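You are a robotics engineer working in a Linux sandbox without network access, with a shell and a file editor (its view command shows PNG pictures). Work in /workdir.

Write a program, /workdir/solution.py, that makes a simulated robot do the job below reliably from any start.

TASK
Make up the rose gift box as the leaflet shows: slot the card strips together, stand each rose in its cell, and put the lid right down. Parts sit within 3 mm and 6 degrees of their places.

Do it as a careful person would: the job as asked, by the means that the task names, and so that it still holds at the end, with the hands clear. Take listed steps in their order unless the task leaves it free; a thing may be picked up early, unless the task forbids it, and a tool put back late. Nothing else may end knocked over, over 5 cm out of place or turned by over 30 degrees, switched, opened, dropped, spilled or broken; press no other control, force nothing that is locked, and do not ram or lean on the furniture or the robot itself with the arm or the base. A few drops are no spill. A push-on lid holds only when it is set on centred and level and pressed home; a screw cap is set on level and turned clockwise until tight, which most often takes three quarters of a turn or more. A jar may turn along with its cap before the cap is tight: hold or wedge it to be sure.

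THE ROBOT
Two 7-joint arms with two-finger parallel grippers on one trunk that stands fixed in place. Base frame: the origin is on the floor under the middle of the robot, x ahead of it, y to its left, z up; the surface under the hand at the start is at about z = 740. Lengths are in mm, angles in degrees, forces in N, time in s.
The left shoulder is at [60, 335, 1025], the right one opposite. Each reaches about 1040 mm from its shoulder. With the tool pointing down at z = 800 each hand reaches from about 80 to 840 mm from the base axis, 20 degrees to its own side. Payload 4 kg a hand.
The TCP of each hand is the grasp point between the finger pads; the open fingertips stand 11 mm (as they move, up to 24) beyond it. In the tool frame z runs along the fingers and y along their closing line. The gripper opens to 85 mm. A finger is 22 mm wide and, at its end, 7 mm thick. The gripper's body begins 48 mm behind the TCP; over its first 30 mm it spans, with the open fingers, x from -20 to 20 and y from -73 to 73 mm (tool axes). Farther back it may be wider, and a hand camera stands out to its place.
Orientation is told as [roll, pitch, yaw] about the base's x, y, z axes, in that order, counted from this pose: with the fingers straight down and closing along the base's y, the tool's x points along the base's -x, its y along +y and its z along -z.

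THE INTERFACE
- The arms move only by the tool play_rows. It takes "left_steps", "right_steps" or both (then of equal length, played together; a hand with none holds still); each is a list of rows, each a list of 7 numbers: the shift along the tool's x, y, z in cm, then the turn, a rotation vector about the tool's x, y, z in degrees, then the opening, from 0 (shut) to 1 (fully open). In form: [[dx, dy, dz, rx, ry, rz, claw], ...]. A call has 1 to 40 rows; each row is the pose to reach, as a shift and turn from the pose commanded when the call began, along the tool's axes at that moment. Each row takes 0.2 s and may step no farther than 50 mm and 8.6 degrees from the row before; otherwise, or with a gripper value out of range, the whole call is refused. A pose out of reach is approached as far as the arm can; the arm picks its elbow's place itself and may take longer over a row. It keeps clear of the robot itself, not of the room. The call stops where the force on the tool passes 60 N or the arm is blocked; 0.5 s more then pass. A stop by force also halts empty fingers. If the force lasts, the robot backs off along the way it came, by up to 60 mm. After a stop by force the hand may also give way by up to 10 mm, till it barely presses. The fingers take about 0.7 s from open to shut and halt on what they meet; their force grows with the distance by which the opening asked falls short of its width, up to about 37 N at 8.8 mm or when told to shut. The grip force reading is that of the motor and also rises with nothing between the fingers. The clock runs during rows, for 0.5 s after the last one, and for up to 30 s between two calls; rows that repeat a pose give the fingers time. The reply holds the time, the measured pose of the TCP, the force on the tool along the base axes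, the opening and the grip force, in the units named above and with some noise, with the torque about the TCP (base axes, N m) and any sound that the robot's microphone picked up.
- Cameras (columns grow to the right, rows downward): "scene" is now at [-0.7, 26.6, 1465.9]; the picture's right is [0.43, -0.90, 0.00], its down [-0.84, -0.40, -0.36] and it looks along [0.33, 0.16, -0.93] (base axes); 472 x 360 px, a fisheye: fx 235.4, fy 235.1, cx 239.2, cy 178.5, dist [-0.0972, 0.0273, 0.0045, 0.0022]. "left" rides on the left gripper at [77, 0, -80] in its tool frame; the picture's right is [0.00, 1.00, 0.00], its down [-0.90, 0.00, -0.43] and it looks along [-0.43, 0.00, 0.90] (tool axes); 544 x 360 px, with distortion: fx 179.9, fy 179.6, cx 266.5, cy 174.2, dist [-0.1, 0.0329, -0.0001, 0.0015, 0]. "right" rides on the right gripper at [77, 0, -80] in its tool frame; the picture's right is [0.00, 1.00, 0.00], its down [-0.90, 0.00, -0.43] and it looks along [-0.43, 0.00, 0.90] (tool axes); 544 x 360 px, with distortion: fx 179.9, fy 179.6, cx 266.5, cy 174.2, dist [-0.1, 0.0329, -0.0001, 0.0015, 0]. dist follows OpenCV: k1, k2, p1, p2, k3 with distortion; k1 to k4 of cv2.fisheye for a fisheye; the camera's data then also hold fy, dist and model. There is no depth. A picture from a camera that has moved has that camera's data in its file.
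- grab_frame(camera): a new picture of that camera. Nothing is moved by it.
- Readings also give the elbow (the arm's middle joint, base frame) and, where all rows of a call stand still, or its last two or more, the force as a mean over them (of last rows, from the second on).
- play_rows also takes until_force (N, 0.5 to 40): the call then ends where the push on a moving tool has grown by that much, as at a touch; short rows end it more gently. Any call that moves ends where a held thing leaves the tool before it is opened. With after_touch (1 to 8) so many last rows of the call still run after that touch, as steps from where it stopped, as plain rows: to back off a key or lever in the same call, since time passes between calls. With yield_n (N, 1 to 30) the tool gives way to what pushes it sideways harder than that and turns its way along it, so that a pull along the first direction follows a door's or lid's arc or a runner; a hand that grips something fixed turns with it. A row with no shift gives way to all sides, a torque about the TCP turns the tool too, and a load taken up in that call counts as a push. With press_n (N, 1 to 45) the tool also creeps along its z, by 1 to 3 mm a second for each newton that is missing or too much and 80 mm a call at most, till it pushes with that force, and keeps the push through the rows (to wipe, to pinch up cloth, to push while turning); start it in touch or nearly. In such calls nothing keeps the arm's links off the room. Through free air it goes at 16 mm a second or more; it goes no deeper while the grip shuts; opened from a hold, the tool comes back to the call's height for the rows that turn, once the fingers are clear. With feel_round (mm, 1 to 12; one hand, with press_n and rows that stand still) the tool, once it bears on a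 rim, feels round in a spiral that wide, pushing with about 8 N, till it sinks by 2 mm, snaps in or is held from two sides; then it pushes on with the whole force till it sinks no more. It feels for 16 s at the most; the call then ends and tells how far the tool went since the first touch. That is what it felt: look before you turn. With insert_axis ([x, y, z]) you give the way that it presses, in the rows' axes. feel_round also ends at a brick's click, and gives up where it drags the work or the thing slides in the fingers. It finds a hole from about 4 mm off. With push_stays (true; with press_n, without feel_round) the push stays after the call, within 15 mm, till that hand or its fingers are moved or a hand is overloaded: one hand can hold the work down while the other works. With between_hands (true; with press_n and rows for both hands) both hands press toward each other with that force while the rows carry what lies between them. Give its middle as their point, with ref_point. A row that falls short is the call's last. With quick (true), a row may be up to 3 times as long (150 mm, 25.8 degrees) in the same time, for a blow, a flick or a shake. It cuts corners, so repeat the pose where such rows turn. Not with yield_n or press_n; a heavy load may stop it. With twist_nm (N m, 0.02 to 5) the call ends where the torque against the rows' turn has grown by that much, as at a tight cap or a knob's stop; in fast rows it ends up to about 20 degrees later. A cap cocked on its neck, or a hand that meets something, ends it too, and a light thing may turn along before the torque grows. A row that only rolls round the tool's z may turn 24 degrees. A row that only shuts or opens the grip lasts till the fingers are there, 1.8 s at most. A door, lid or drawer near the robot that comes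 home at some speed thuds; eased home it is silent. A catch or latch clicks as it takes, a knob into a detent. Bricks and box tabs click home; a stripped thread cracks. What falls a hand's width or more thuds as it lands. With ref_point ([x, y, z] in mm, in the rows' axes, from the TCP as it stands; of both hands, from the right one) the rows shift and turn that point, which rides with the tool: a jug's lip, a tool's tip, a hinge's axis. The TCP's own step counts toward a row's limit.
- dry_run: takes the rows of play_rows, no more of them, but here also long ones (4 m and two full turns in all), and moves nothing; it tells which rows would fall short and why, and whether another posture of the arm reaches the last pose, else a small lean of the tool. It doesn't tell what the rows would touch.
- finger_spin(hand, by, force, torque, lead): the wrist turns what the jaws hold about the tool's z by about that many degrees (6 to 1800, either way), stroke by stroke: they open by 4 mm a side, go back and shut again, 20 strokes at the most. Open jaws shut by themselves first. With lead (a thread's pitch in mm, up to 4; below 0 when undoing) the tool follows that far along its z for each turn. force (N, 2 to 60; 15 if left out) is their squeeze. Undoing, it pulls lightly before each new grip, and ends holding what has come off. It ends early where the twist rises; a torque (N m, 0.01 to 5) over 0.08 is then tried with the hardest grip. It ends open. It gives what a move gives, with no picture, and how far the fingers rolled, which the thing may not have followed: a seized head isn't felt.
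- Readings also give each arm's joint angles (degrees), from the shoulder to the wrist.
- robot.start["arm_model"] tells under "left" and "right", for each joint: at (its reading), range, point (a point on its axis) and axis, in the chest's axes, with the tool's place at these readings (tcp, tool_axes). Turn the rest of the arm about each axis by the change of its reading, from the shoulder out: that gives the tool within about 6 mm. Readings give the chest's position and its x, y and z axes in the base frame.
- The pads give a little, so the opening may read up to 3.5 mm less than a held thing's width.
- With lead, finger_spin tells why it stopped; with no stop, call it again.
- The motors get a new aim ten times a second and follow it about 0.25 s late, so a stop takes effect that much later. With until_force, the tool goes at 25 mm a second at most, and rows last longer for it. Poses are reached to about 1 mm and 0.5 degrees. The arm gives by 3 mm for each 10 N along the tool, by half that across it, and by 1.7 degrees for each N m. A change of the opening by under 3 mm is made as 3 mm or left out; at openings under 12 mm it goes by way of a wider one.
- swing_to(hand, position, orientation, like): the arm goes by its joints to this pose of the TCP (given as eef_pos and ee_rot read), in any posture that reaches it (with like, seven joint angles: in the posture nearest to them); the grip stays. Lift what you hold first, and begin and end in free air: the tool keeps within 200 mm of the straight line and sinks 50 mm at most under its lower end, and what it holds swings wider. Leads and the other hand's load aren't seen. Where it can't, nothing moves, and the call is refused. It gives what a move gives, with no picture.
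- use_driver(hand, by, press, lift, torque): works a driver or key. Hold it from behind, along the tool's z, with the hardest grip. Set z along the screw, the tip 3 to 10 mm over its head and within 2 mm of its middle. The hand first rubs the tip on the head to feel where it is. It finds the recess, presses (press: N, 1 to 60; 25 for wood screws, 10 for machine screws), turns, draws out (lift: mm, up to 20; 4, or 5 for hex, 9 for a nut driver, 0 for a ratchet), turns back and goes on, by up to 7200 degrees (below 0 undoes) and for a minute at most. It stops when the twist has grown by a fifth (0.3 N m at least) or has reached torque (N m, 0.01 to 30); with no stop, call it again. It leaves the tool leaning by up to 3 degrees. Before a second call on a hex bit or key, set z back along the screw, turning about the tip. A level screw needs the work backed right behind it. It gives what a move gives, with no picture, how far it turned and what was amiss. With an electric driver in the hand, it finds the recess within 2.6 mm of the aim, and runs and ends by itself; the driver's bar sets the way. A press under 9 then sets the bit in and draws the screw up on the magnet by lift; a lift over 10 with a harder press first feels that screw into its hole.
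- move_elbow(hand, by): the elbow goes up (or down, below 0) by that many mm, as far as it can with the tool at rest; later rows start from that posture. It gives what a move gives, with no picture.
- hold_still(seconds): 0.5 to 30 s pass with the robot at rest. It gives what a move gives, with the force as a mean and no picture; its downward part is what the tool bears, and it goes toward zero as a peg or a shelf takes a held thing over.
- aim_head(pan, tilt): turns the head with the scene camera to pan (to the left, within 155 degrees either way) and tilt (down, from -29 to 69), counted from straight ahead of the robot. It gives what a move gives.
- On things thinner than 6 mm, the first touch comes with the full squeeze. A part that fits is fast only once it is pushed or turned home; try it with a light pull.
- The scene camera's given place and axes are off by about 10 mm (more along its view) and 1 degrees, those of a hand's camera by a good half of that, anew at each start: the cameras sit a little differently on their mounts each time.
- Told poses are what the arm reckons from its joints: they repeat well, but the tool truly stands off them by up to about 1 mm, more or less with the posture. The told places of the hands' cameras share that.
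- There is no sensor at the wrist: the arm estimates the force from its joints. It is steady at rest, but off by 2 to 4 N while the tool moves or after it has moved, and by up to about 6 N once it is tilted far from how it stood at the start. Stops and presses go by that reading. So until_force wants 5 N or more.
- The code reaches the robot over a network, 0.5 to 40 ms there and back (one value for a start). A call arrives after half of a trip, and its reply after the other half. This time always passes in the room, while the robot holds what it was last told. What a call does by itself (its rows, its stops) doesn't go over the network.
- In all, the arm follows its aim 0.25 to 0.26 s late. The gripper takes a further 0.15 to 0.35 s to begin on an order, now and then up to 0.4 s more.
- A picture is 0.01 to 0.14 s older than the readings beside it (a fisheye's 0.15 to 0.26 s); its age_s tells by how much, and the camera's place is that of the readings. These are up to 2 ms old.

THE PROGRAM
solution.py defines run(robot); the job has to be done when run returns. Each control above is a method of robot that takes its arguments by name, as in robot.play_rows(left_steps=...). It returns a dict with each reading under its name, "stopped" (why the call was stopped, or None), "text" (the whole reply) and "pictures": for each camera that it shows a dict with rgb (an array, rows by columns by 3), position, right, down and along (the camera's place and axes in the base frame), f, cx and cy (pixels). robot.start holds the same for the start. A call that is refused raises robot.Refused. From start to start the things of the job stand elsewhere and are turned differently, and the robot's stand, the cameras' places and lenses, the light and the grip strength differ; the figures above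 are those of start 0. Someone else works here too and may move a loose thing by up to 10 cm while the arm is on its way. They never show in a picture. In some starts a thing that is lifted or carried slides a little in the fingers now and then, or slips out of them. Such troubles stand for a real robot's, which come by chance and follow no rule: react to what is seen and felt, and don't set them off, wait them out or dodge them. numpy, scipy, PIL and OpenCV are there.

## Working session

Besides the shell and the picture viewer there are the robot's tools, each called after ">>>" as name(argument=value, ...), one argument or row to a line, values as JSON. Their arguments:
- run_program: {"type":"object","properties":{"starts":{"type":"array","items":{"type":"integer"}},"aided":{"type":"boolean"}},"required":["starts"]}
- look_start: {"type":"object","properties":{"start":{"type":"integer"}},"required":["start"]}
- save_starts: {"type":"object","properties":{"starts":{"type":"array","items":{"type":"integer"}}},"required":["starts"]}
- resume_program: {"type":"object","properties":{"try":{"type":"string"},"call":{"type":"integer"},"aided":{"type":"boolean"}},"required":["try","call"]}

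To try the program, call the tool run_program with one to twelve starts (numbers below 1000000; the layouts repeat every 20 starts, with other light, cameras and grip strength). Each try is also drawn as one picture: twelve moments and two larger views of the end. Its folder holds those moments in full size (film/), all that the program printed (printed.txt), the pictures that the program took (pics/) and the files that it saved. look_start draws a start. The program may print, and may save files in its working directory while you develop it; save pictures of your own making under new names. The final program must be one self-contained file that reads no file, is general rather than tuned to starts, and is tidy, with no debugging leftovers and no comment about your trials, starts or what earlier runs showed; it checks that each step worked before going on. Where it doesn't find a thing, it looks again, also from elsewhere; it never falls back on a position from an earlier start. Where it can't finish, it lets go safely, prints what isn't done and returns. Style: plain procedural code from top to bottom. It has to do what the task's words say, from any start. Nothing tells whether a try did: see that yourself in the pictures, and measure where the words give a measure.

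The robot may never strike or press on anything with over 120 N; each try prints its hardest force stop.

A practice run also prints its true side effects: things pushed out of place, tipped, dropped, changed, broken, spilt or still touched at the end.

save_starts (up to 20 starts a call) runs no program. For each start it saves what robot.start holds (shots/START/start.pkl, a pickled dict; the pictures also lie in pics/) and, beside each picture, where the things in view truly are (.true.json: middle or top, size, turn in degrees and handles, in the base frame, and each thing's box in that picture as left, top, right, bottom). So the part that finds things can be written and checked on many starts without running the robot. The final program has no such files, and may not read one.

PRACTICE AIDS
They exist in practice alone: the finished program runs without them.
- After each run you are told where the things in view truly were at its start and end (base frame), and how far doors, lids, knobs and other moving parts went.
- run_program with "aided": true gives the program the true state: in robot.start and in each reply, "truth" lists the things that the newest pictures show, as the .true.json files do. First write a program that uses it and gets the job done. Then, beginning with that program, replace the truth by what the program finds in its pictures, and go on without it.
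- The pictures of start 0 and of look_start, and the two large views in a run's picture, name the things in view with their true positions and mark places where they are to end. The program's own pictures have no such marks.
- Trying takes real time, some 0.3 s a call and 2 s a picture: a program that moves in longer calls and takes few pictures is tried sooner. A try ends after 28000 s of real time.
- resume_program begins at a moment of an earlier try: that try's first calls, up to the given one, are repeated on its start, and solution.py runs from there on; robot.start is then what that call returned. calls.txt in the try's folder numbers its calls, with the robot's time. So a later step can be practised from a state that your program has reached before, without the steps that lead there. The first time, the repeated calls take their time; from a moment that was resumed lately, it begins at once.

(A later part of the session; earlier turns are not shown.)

View /tmp/m_scene0.png

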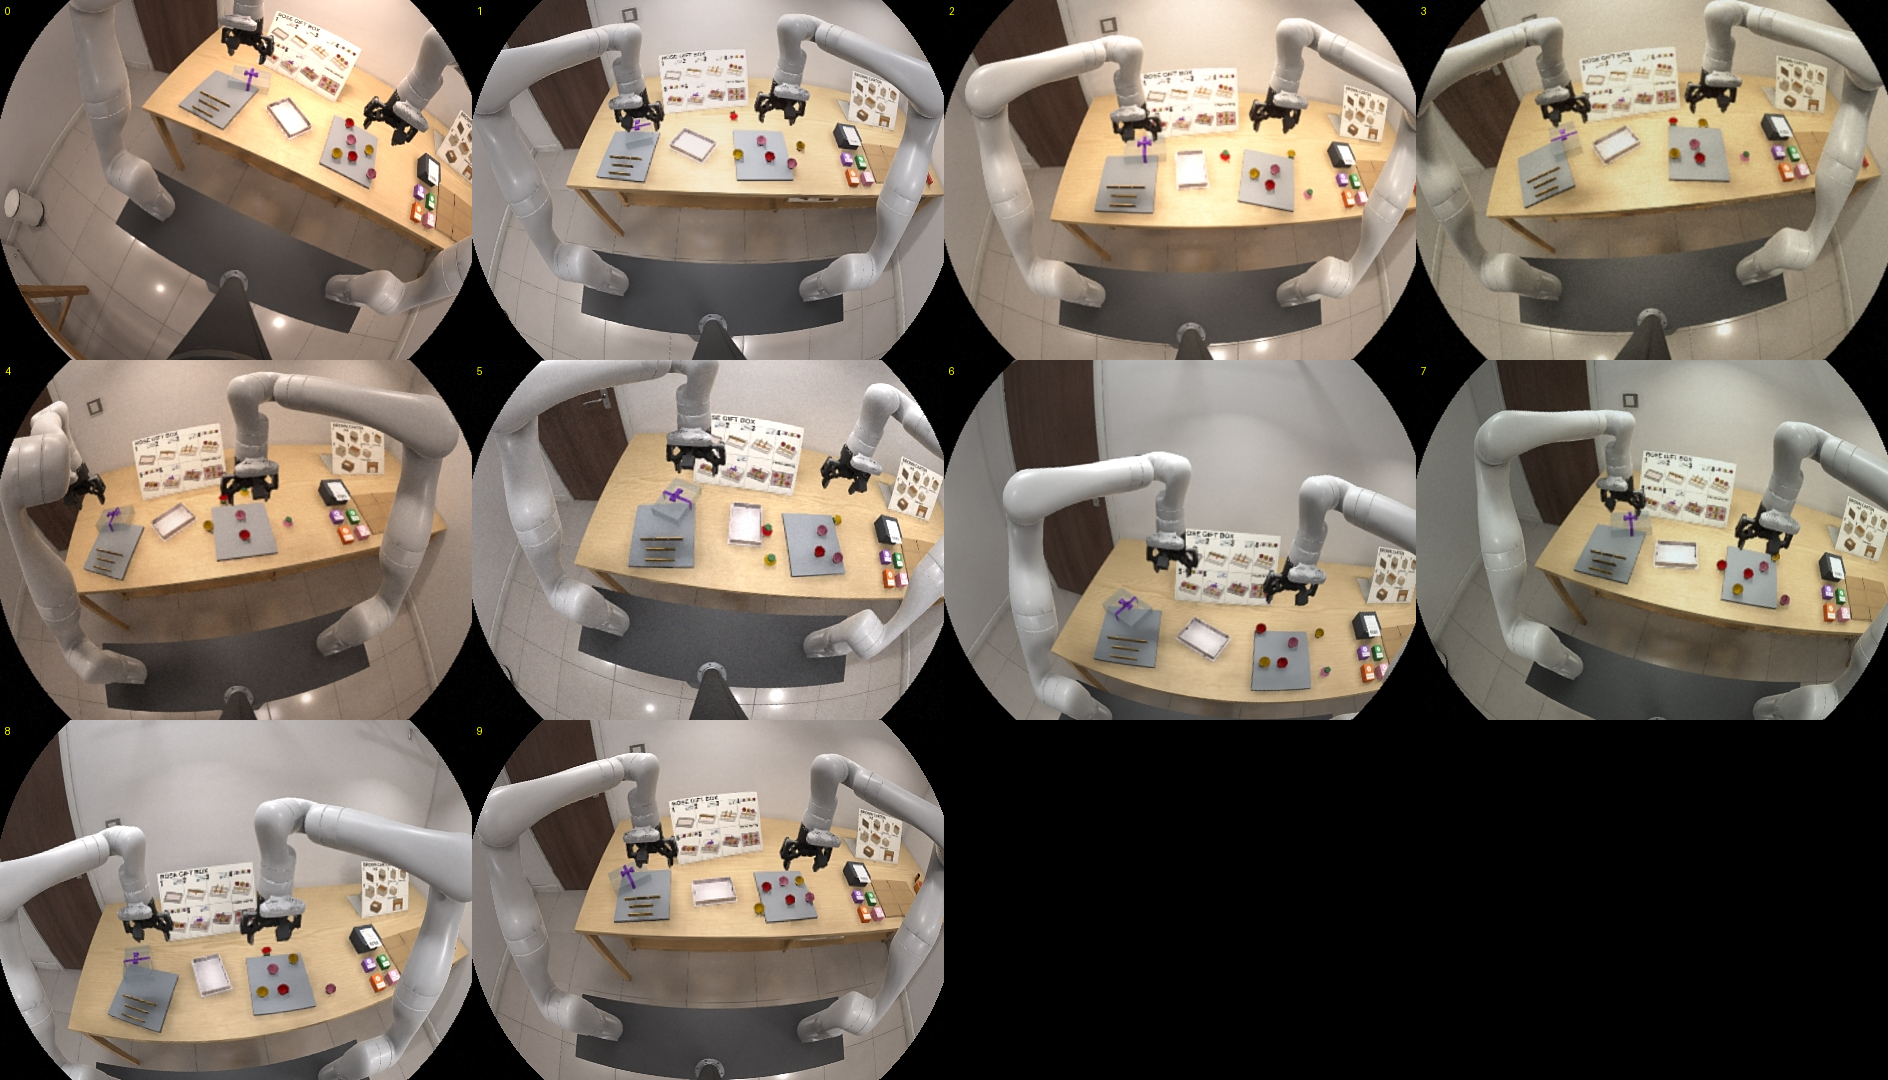

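View /tmp/m_scene1.png

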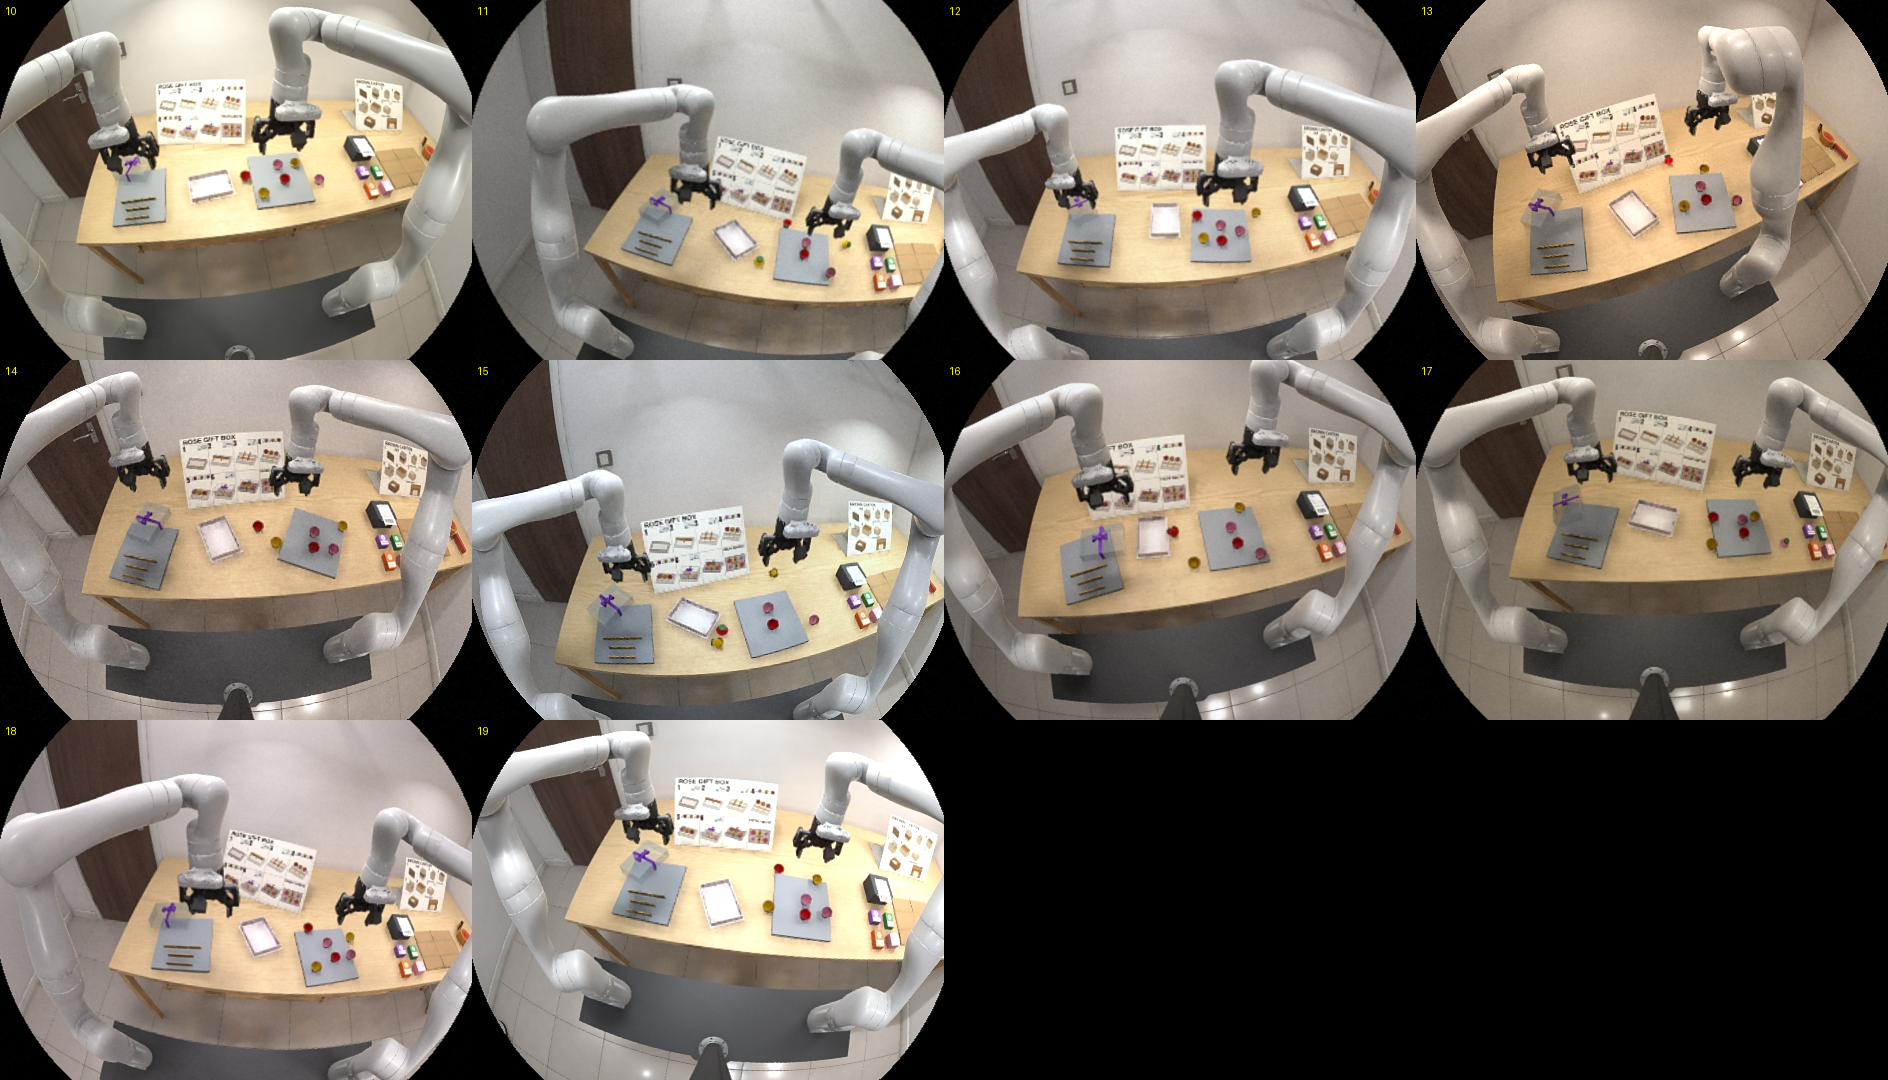

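```bash
mkdir -p /workdir/dev; cd /workdir; cat > dev/lib0.py <<'EOF'
import numpy as np, cv2, pickle
from scipy.spatial.transform import Rotation as Rot
R0 = np.diag([-1., 1., -1.])
S = {}
def rpy2R(rpy): return Rot.from_euler('xyz', rpy, degrees=True).as_matrix() @ R0
def R2rpy(R): return Rot.from_matrix(R @ R0.T).as_euler('xyz', degrees=True)
def pose(h): return np.array(S['r'][h+'_eef_pos'], float), rpy2R(S['r'][h+'_ee_rot'])
def init(robot):
    S['robot'] = robot; S['r'] = robot.start
    S['claw'] = {h: min(1., robot.start[h+'_grip_width']/85.) for h in ('left', 'right')}
def rows_to(h, p, R, claw=None, step=40., astep=8., hold=0):
    p0, Ra = pose(h)
    if claw is None: claw = S['claw'][h]
    d = Ra.T @ (np.array(p, float)-p0); rv = Rot.from_matrix(Ra.T @ R).as_rotvec(degrees=True)
    n = int(max(1, np.ceil(np.linalg.norm(d)/step), np.ceil(np.linalg.norm(rv)/astep)))
    rows = [[*(d*k/n/10), *(rv*k/n), claw] for k in range(1, n+1)]
    return [[float(v) for v in r] for r in rows+[rows[-1]]*hold]
def move(h, p, R, claw=None, step=40., astep=8., hold=0, **kw):
    rows = rows_to(h, p, R, claw, step, astep, hold)
    if claw is not None: S['claw'][h] = claw
    r = S['robot'].play_rows(**{h+'_steps': rows[:40]}, **kw); S['r'] = r
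    if len(rows) > 40 and not r['stopped']: return move(h, p, R, claw, step, astep, hold, **kw)
    q, Rq = pose(h)
    print(h, 'move', np.round(p, 1), 'err', np.round(q-p, 1), np.round(Rot.from_matrix(Rq @ R.T).as_rotvec(degrees=True), 1), r['stopped'], 'F', r[h+'_ft_force'], 'w', r[h+'_grip_width'], r[h+'_finger_force'], 'J', r[h+'_joint angles'], list(r.get('pictures', {})))
    return r
CAM = np.array([77., 0, -80]); ALONG = np.array([-0.431, 0, 0.902])
def look(h, target, dist, rpy):
    R = rpy2R(rpy)
    p = np.array(target, float) - R @ ALONG*dist - R @ CAM
    return move(h, p, R)
def things(name): return [t for t in S['robot'].start['truth'] if t['name'] == name]
EOF
cat > dev/e1.py <<'EOF'
def run(robot):
    init(robot)
    print(robot.start['truth'])
    print([m for m in dir(robot) if not m.startswith('_')])
    h = 'left'
    c = np.array([862., -2, 873]); u = np.array([np.cos(np.radians(-82)), np.sin(np.radians(-82)), 0])
    move('right', [450, -400, 1050], rpy2R([0, 0, 0]))
    r = look(h, c+[0, 0, 10], 260, [0, -35, 8]); print(r['text'])
    for du in (-140, -45, 45, 140):
        for dz, dx in ((65, 25), (-45, -45)):
            look(h, c+u*du+[dx, 0, dz], 150, [0, -28, 8])
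            r = robot.grab_frame(camera=h)
    print(r['text'])
EOF
cat dev/lib0.py dev/e1.py > solution.py
```

```text
(no output)
```

>>> run_program(
  starts=[2],
  aided=true,
)

```text
start 2: the program ran to its end; ended at 16 s after 18 calls; force stops 0; side effects: none; picture: runs/003_start2/film.png
truly, at the start (base frame, mm): gift tray middle [570.0, 1.0, 755.0], turned -176.0 degrees; long card strip middle [478.0, 252.0, 757.0], turned -90.0 degrees; short card strip middle [438.0, 252.0, 757.0], turned -90.0 degrees; short card strip middle [398.0, 252.0, 757.0], turned -90.0 degrees; rolled rose middle [632.0, -140.0, 760.0], turned 99.0 degrees; rolled rose middle [530.0, -245.0, 774.0], turned -7.0 degrees; rolled rose middle [551.0, -339.0, 774.0], turned -13.0 degrees; rolled rose middle [442.0, -477.0, 760.0], turned -58.0 degrees; rolled rose middle [646.0, -449.0, 760.0], turned 55.0 degrees; rolled rose middle [477.0, -301.0, 774.0], turned -103.0 degrees; clear lid middle [654.0, 191.0, 785.0], turned 97.0 degrees; card strip board middle [508.0, 252.0, 747.0], turned -90.0 degrees; gift rose board middle [525.0, -312.0, 747.0], turned -103.0 degrees; gift box leaflet middle [862.0, -2.0, 873.0], turned -82.0 degrees
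truly, at the end (base frame, mm): gift tray middle [570.0, 1.0, 755.0], turned -176.0 degrees; long card strip middle [478.0, 252.0, 757.0], turned -90.0 degrees; short card strip middle [438.0, 252.0, 757.0], turned -90.0 degrees; short card strip middle [398.0, 252.0, 757.0], turned -90.0 degrees; rolled rose middle [632.0, -140.0, 760.0], turned 99.0 degrees; rolled rose middle [530.0, -245.0, 774.0], turned -7.0 degrees; rolled rose middle [551.0, -339.0, 774.0], turned -13.0 degrees; rolled rose middle [442.0, -477.0, 760.0], turned -58.0 degrees; rolled rose middle [646.0, -449.0, 760.0], turned 55.0 degrees; rolled rose middle [477.0, -301.0, 774.0], turned -103.0 degrees; clear lid middle [654.0, 191.0, 785.0], turned 97.0 degrees; gift box leaflet middle [862.0, -2.0, 873.0], turned -82.0 degrees; gift rose board middle [525.0, -312.0, 747.0], turned -103.0 degrees; satin petal box middle [410.0, -705.0, 755.0], turned -91.0 degrees; hair clip box middle [510.0, -705.0, 756.0], turned -90.0 degrees; card strip board middle [508.0, 252.0, 747.0], turned -90.0 degrees
.0, 754.0]}, {'name': 'gift box leaflet', 'centre': [862.0, -2.0, 873.0], 'size': [420.0, 193.0, 265.0], 'yaw': -82.0, 'tilt': 0, 'foot_top_z': [740.0, 1005.0]}]
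['Refused', 'start']
right move [ 450 -400 1050] err [-0.9  0.   0.1] [ 0.2 -0.2  0.1] None F [-0.5, 1.2, -1.8] w 85.1 0.1 J [-58.8, 28.6, -74.9, 90.2, 27.7, 82.3, 162.2] []
left move [745.8 -18.3 989.5] err [-0.6  0.1 -1.1] [-0.2 -0.  -0.2] None F [-0.7, 1.3, 0.1] w 85.1 0.1 J [27.4, 51.7, -23.4, 49.8, 49.5, 62.2, 116.8] []
time: 4.6
left_eef_pos: [745.2, -18.2, 988.4]
left_ee_rot: [-0.2, -35.0, 7.9]
left_ft_force: [-0.7, 1.3, 0.1]
left_moment: [-0.29, -0.24, 0.16]
left_grip_width: 85.1
left_finger_force: 0.1
left_joint angles: [27.4, 51.7, -23.4, 49.8, 49.5, 62.2, 116.8]
left_elbow: [355.1, 183.9, 1287.1]
right_eef_pos: [449.5, -400.1, 1050.4]
right_ee_rot: [0.0, -0.1, 0.0]
right_ft_force: [0.8, -1.2, -1.3]
right_moment: [0.28, 0.14, -0.12]
right_grip_width: 85.1
right_finger_force: 0.0
right_joint angles: [-58.4, 28.7, -74.6, 90.0, 27.8, 82.6, 162.0]
right_elbow: [154.0, -503.0, 1397.0]
left joints allow a turn about the tool's z of: [60.0, -330.0]
chest position: [0.1, -0.1, 1024.7]
chest axes: [[1.0, 0.0, 0.0], [0.0, 1.0, 0.0], [0.0, 0.0, 1.0]]
head pan, tilt: [0.7, 55.6]
left move [852.6 134.5 992.6] err [ 0.1 -0.6  2. ] [ 0.1 -0.2  0.1] None F [0.6, 1.8, -1.0] w 85.1 0.1 J [14.6, 64.1, -28.8, 18.2, 40.9, 75.8, 148.0] []
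left move [782.6 134.5 882.6] err [-1.1  0.2  0.6] [0.2 0.  0.2] None F [-1.3, 1.8, -0.2] w 85.1 0.0 J [9.0, 54.7, -26.5, 61.7, 47.7, 49.6, 124.8] []
left move [865.8  40.5 992.6] err [-20.8  21.7 -25.8] [-0.1  0.1 -0. ] None F [-1.9, 2.8, -0.2] w 85.1 0.1 J [23.9, 73.0, -28.5, 1.0, 42.9, 82.1, 148.7] []
left move [795.8  40.5 882.6] err [ 1.4  0.8 -0. ] [-0.1 -0.2  0.1] None F [-0.8, 1.2, 0.6] w 85.1 0.1 J [20.4, 61.7, -21.9, 44.3, 42.5, 57.6, 126.9] []
left move [878.4 -48.7 992.6] err [-48.6  52.6 -64.3] [-0.3 -0.2 -0.1] None F [0.0, 1.3, -0.2] w 85.1 0.1 J [28.2, 75.0, -23.1, 3.9, 39.6, 78.7, 142.3] []
left move [808.4 -48.7 882.6] err [0.  1.1 0.2] [ 0.1 -0.2 -0.1] None F [-0.2, 2.7, -1.6] w 85.1 0.1 J [33.1, 79.3, -19.5, 2.0, 38.3, 77.7, 137.8] []
left move [ 891.6 -142.7  992.6] err [ -83.8   94.5 -109.7] [ 0.  -0.1 -0.2] None F [-0.7, 1.4, -1.3] w 85.1 0.0 J [33.1, 79.1, -19.5, 2.2, 38.0, 77.7, 137.8] []
left move [ 821.6 -142.7  882.6] err [-14.3  90.9   0.2] [-0.1 -0.2 -0.3] None F [-1.0, 1.9, -0.7] w 85.1 0.1 J [33.4, 79.6, -19.4, 1.1, 37.9, 78.0, 137.9] []
taken
```

```bash
cd /workdir; ls runs/003_start2 runs/003_start2/pics; cat runs/003_start2/calls.txt | cut -c1-200 | head -8; cat > dev/mont.py <<'EOF'
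import sys
from PIL import Image, ImageDraw
# usage: mont.py out scale cols [crop=l,t,r,b] [rot] files...
out, sc, cols = sys.argv[1], float(sys.argv[2]), int(sys.argv[3]); fs = sys.argv[4:]
crop = None; rot = False
if fs[0].startswith('crop='): crop = tuple(map(int, fs[0][5:].split(','))); fs = fs[1:]
if fs[0] == 'rot': rot = True; fs = fs[1:]
ims = []
for f in fs:
    im = Image.open(f).convert('RGB')
    if crop: im = im.crop(crop)
    if rot: im = im.rotate(180)
    im = im.resize((int(im.width*sc), int(im.height*sc)), Image.LANCZOS)
    ImageDraw.Draw(im).text((3, 3), '/'.join(f.split('/')[-3:]).replace('/pics', '').replace('.png', ''), fill='cyan'); ims.append(im)
W = max(i.width for i in ims); H = max(i.height for i in ims)
M = Image.new('RGB', (W*min(cols, len(ims)), H*((len(ims)+cols-1)//cols)))
for k, im in enumerate(ims): M.paste(im, (k % cols*W, k//cols*H))
M.save(out)
EOF
python3 dev/mont.py /tmp/a.png 1.6 2 rot $(ls runs/003_start2/pics/*left.png | sed -n 2,7p)
```

```text
runs/003_start2:
calls.txt
film
film.png
pics
printed.txt
solution.py

runs/003_start2/pics:
000_left.json
000_left.png
000_right.json
000_right.png
000_scene.json
000_scene.png
005_left.json
005_left.png
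007_left.json
007_left.png
009_left.json
009_left.png
011_left.json
011_left.png
014_left.json
014_left.png
016_left.json
016_left.png
018_left.json
018_left.png
020_left.json
020_left.png
1 1.5 s play_rows
2 4.6 s play_rows
3 6.9 s play_rows
4 6.9 s grab_frame
5 8.5 s play_rows
6 8.5 s grab_frame
7 10.2 s play_rows
8 10.2 s grab_frame
```

View /tmp/a.png

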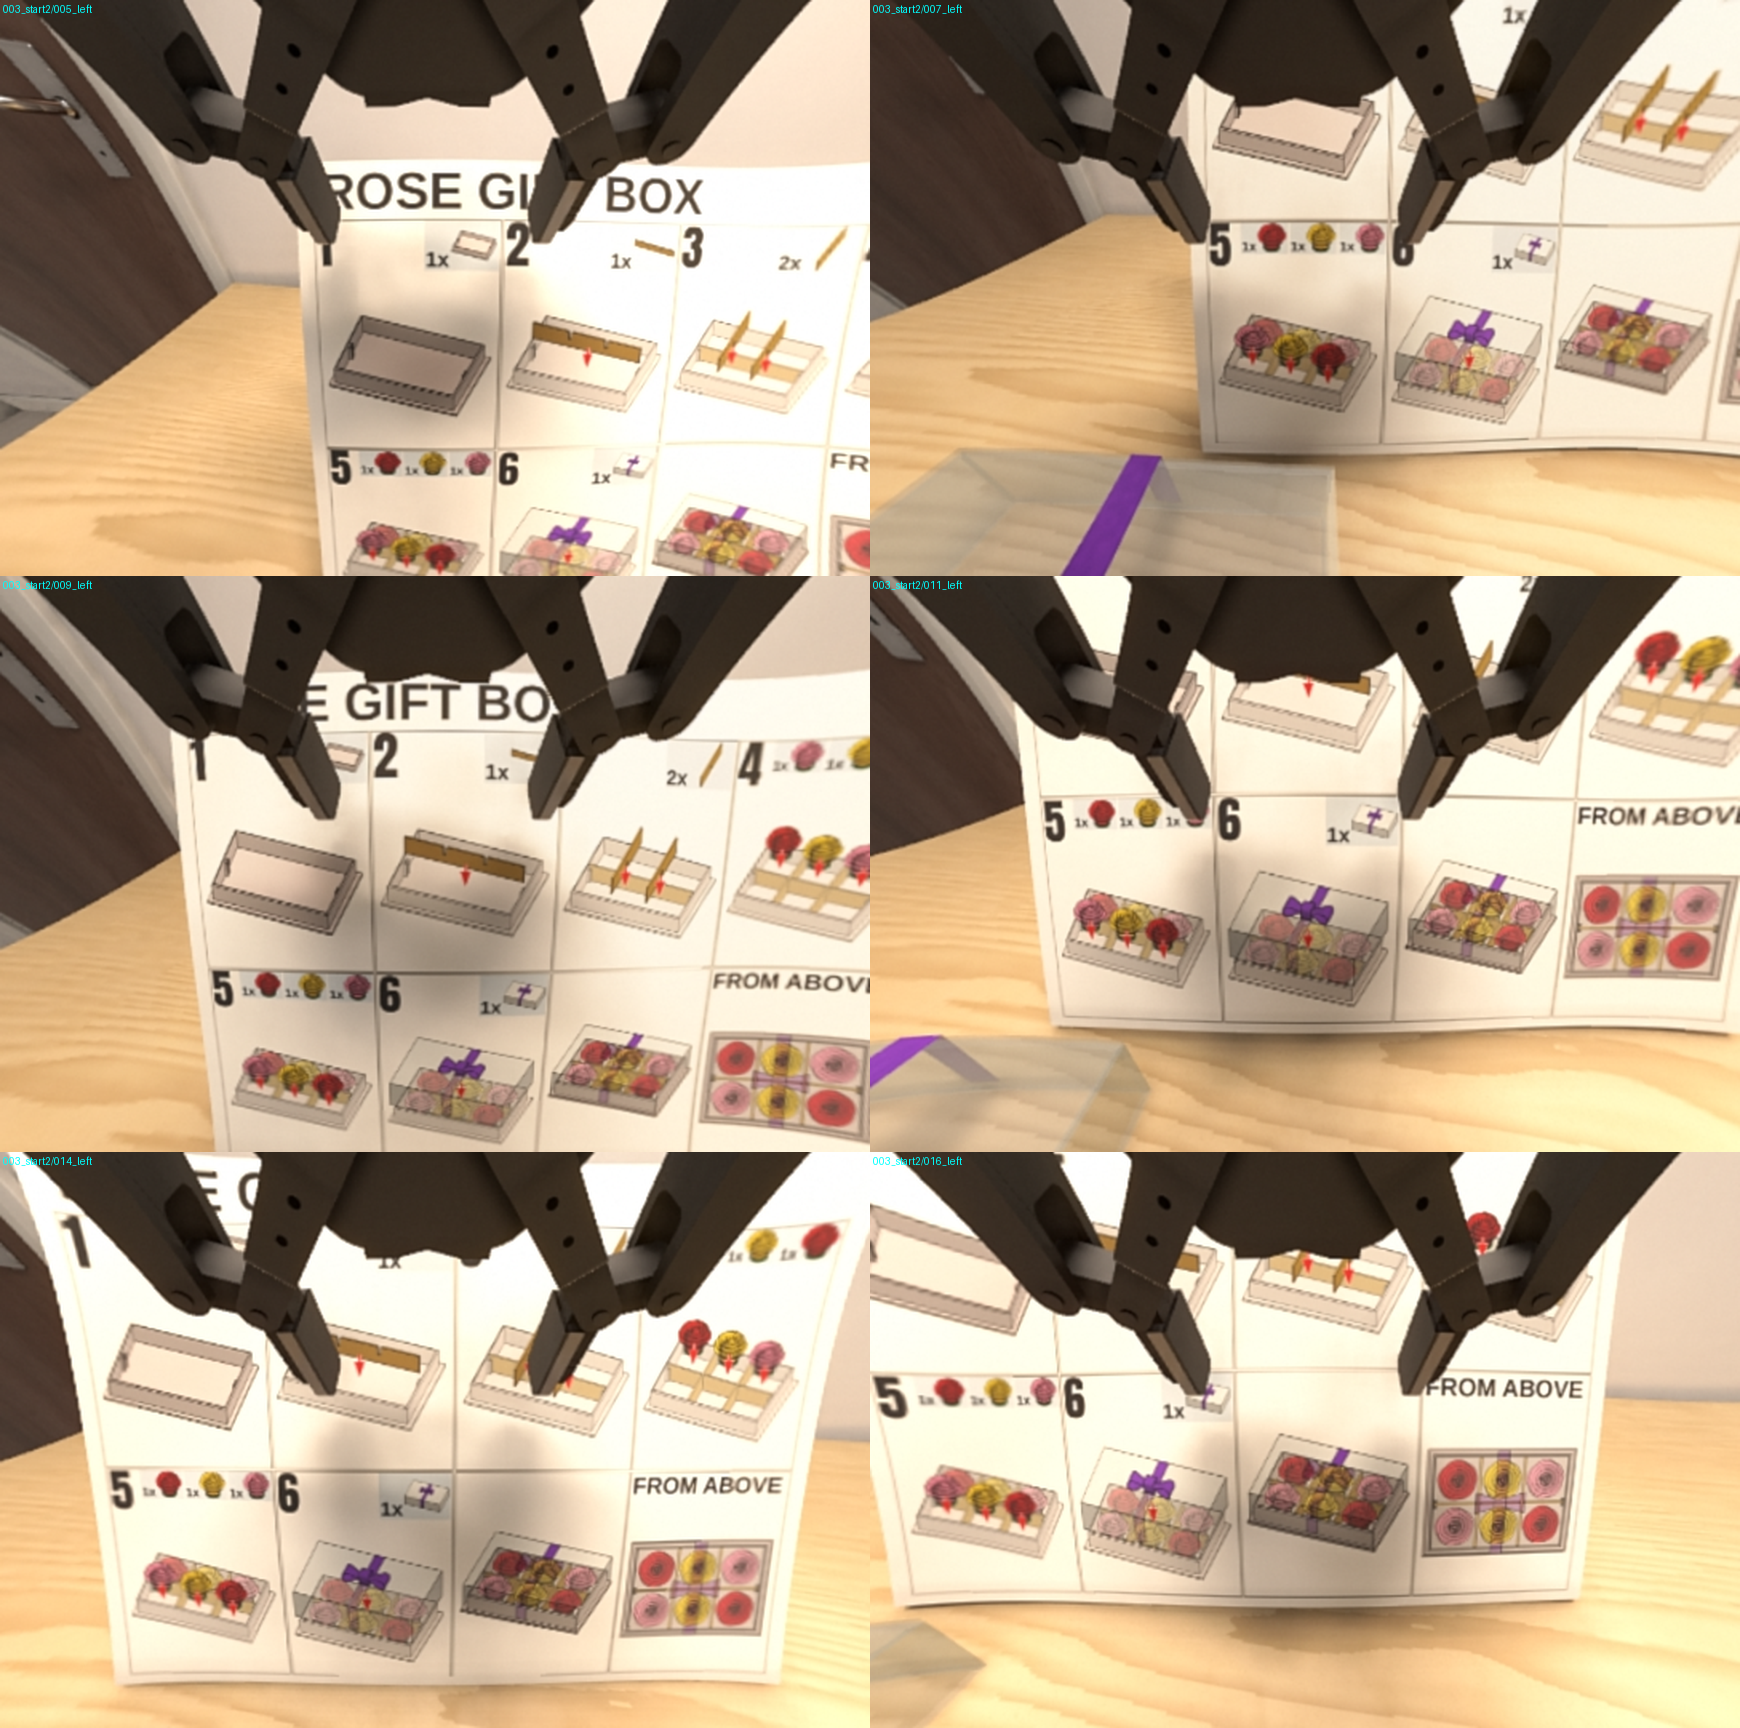

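```bash
cd /workdir; cat > dev/e1.py <<'EOF'
def snap(h):
    return S['robot'].grab_frame(camera=h)
def run(robot):
    init(robot)
    h = 'left'
    move('right', [450, -400, 1050], rpy2R([0, 0, 0]))
    # tray
    look(h, [570, 1, 750], 220, [0, 0, 0]); snap(h)
    look(h, [650, 6, 760], 150, [0, -10, 4]); snap(h)
    look(h, [650, 6, 760], 150, [0, 20, 4]); snap(h)
    look(h, [570, 1, 760], 180, [0, -10, -86]); snap(h)
    move(h, [478, 252, 950], rpy2R([0, 0, 0]))
    look(h, [460, 252, 760], 170, [0, -15, 0]); snap(h)
    look(h, [400, 252, 760], 150, [0, -15, 0]); snap(h)
    look(h, [440, 252, 760], 170, [0, 0, -90]); snap(h)
    move(h, [550, 200, 980], rpy2R([0, 0, 0]))
    look(h, [654, 191, 800], 200, [0, 0, 0]); snap(h)
    look(h, [654, 191, 800], 200, [0, -25, 0]); snap(h)
    look(h, [654, 191, 800], 200, [0, -15, -80]); snap(h)
    move(h, [450, 350, 1050], rpy2R([0, 0, 0]))
    h = 'right'
    for c in ([632, -140, 760], [530, -245, 774], [646, -449, 760]):
        look(h, c, 160, [0, 15, 0]); snap(h)
        look(h, c, 160, [0, -30, 0]); snap(h)
    look(h, c, 160, [0, -25, 60]); snap(h)
    look(h, c, 160, [0, -25, -30]); snap(h)
EOF
cat dev/lib0.py dev/e1.py > solution.py
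```

```text
(no output)
```

>>> run_program(
  starts=[2],
  aided=true,
)

```text
start 2: the program ran to its end; ended at 50 s after 40 calls; force stops 0; side effects: none; picture: runs/004_start2/film.png
truly, at the start (base frame, mm): gift tray middle [570.0, 1.0, 755.0], turned -176.0 degrees; long card strip middle [478.0, 252.0, 757.0], turned -90.0 degrees; short card strip middle [438.0, 252.0, 757.0], turned -90.0 degrees; short card strip middle [398.0, 252.0, 757.0], turned -90.0 degrees; rolled rose middle [632.0, -140.0, 760.0], turned 99.0 degrees; rolled rose middle [530.0, -245.0, 774.0], turned -7.0 degrees; rolled rose middle [551.0, -339.0, 774.0], turned -13.0 degrees; rolled rose middle [442.0, -477.0, 760.0], turned -58.0 degrees; rolled rose middle [646.0, -449.0, 760.0], turned 55.0 degrees; rolled rose middle [477.0, -301.0, 774.0], turned -103.0 degrees; clear lid middle [654.0, 191.0, 785.0], turned 97.0 degrees; card strip board middle [508.0, 252.0, 747.0], turned -90.0 degrees; gift rose board middle [525.0, -312.0, 747.0], turned -103.0 degrees; gift box leaflet middle [862.0, -2.0, 873.0], turned -82.0 degrees
truly, at the end (base frame, mm): gift tray middle [570.0, 1.0, 755.0], turned -176.0 degrees; long card strip middle [478.0, 252.0, 757.0], turned -90.0 degrees; short card strip middle [438.0, 252.0, 757.0], turned -90.0 degrees; short card strip middle [398.0, 252.0, 757.0], turned -90.0 degrees; rolled rose middle [632.0, -140.0, 760.0], turned 99.0 degrees; rolled rose middle [530.0, -245.0, 774.0], turned -7.0 degrees; rolled rose middle [551.0, -339.0, 774.0], turned -13.0 degrees; rolled rose middle [442.0, -477.0, 760.0], turned -58.0 degrees; rolled rose middle [646.0, -449.0, 760.0], turned 55.0 degrees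; rolled rose middle [477.0, -301.0, 774.0], turned -103.0 degrees; clear lid middle [654.0, 191.0, 785.0], turned 97.0 degrees; gift rose board middle [525.0, -312.0, 747.0], turned -103.0 degrees; hair clip box middle [510.0, -705.0, 756.0], turned -90.0 degrees; shipping label middle [615.0, -750.0, 815.0], turned -90.0 degrees; label feeder middle [641.0, -750.0, 777.0], turned -90.0 degrees; card strip board middle [508.0, 252.0, 747.0], turned -90.0 degrees
]
left move [444.6 252.  831.8] err [ 0.3  0.  -0.4] [-0.1 -0.1  0.2] None F [-0.1, 2.0, 0.1] w 85.1 0.0 J [-34.6, 69.5, -93.2, 127.3, 86.9, 80.9, 85.7] []
left move [397.6 252.  816.6] err [-0.4  0.9  0.2] [ 0.  -0.2  0.2] None F [0.6, 0.8, 0.6] w 85.1 0.1 J [-33.1, 69.0, -92.6, 136.3, 88.5, 80.3, 75.1] []
left move [440.  248.3 833.3] err [-3.1 -1.6 -1.4] [-0.6 -0.5  5.4] None F [-0.9, 1.0, 0.0] w 85.1 0.1 J [-25.6, 95.7, -118.2, 114.6, 83.8, 117.4, 175.6] []
left move [550 200 980] err [-0.4  0.1  0.5] [ 0.2 -0.1  0.1] None F [-0.7, 0.0, -0.8] w 85.1 0.1 J [-20.4, 61.0, -93.6, 77.3, 62.4, 99.4, 119.9] []
left move [644.8 191.  900.4] err [-0.2  0.  -0.7] [ 0.2  0.1 -0.1] None F [0.0, -0.8, -0.3] w 85.1 0.1 J [-12.6, 70.5, -85.9, 61.4, 70.9, 96.0, 131.1] []
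left move [603.2 191.  887.1] err [-0.2  0.2  1. ] [-0.5 -0.5  0.3] None F [-1.2, 0.5, -1.4] w 85.1 0.0 J [-24.4, 64.6, -86.4, 103.5, 91.4, 75.8, 98.0] []
left move [647.9 225.3 894.6] err [-13.8 -11.6  -2.7] [-2.4 -2.5 26.1] None F [-1.1, 1.4, -1.2] w 85.1 0.1 J [-28.4, 83.8, -109.0, 85.5, 87.9, 91.4, 175.5] []
left move [ 450  350 1050] err [-1.2  0.2 -0.1] [ 0.  -0.4  0.3] None F [-0.2, 0.5, 1.0] w 85.1 0.1 J [-51.2, 50.3, -104.8, 91.5, 49.4, 100.1, 130.2] []
right move [ 656.4 -140.   820. ] err [-0.7  0.3 -0.6] [-0.1  0.1 -0.1] None F [1.4, -0.2, 0.1] w 85.1 0.1 J [6.3, 74.7, -48.9, 29.8, 39.7, 98.4, 151.3] []
right move [ 606.8 -140.   819.7] err [-0.  -1.1  0.4] [ 0.3  0.3 -0.1] None F [-0.9, -1.0, -1.1] w 85.1 0.1 J [9.6, 41.8, -23.6, 107.3, 82.6, 27.0, 81.5] []
right move [ 554.4 -245.   834. ] err [0.3 1.1 0.4] [ 0.3 -0.4  0.1] None F [1.1, 1.2, -1.3] w 85.1 0.0 J [-15.1, 59.2, -51.2, 73.1, 36.7, 80.1, 144.5] []
right move [ 504.8 -245.   833.7] err [ 0.5 -1.4 -0.7] [-0.5  0.3 -0.2] None F [0.9, -1.2, -1.5] w 85.1 0.1 J [-6.6, 31.9, -30.7, 131.2, 111.0, 25.9, 57.3] []
right move [ 670.4 -449.   820. ] err [0.7 1.1 0.5] [0.1 0.  0.3] None F [0.9, -0.1, 0.2] w 85.1 0.1 J [-20.1, 75.4, -54.7, 30.7, 51.1, 101.0, 175.6] []
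right move [ 620.8 -449.   819.7] err [-0.   0.8 -0.3] [-0.3 -0.1  0.1] None F [-0.1, 0.9, 1.0] w 85.1 0.0 J [-52.4, 55.6, -59.3, 109.3, 94.3, 34.2, 118.0] []
right move [ 636.1 -466.2  821.7] err [-7.2  7.5 -0.8] [  1.6  -2.4 -29.7] None F [-0.2, 0.0, -0.2] w 85.1 0.1 J [-61.9, 87.1, -96.9, 96.1, 89.0, 68.8, 175.6] []
right move [ 628.8 -439.1  821.7] err [ 0.  -0.4 -0.5] [ 0.   0.2 -0.2] None F [-0.1, -0.5, -0.2] w 85.1 0.1 J [-45.7, 79.5, -90.0, 101.4, 104.5, 86.4, 93.0] []
```

```bash
cd /workdir; python3 dev/mont.py /tmp/a.png 1.7 2 rot $(ls runs/004_start2/pics/*left.png | sed -n 2,7p);  python3 dev/mont.py /tmp/b.png 1.7 2 rot $(ls runs/004_start2/pics/*left.png | sed -n 8,11p); python3 dev/mont.py /tmp/c.png 2.4 4 crop=170,80,370,280 rot $(ls runs/004_start2/pics/*right.png | sed -n 2,9p)
```

```text
(no output)
```

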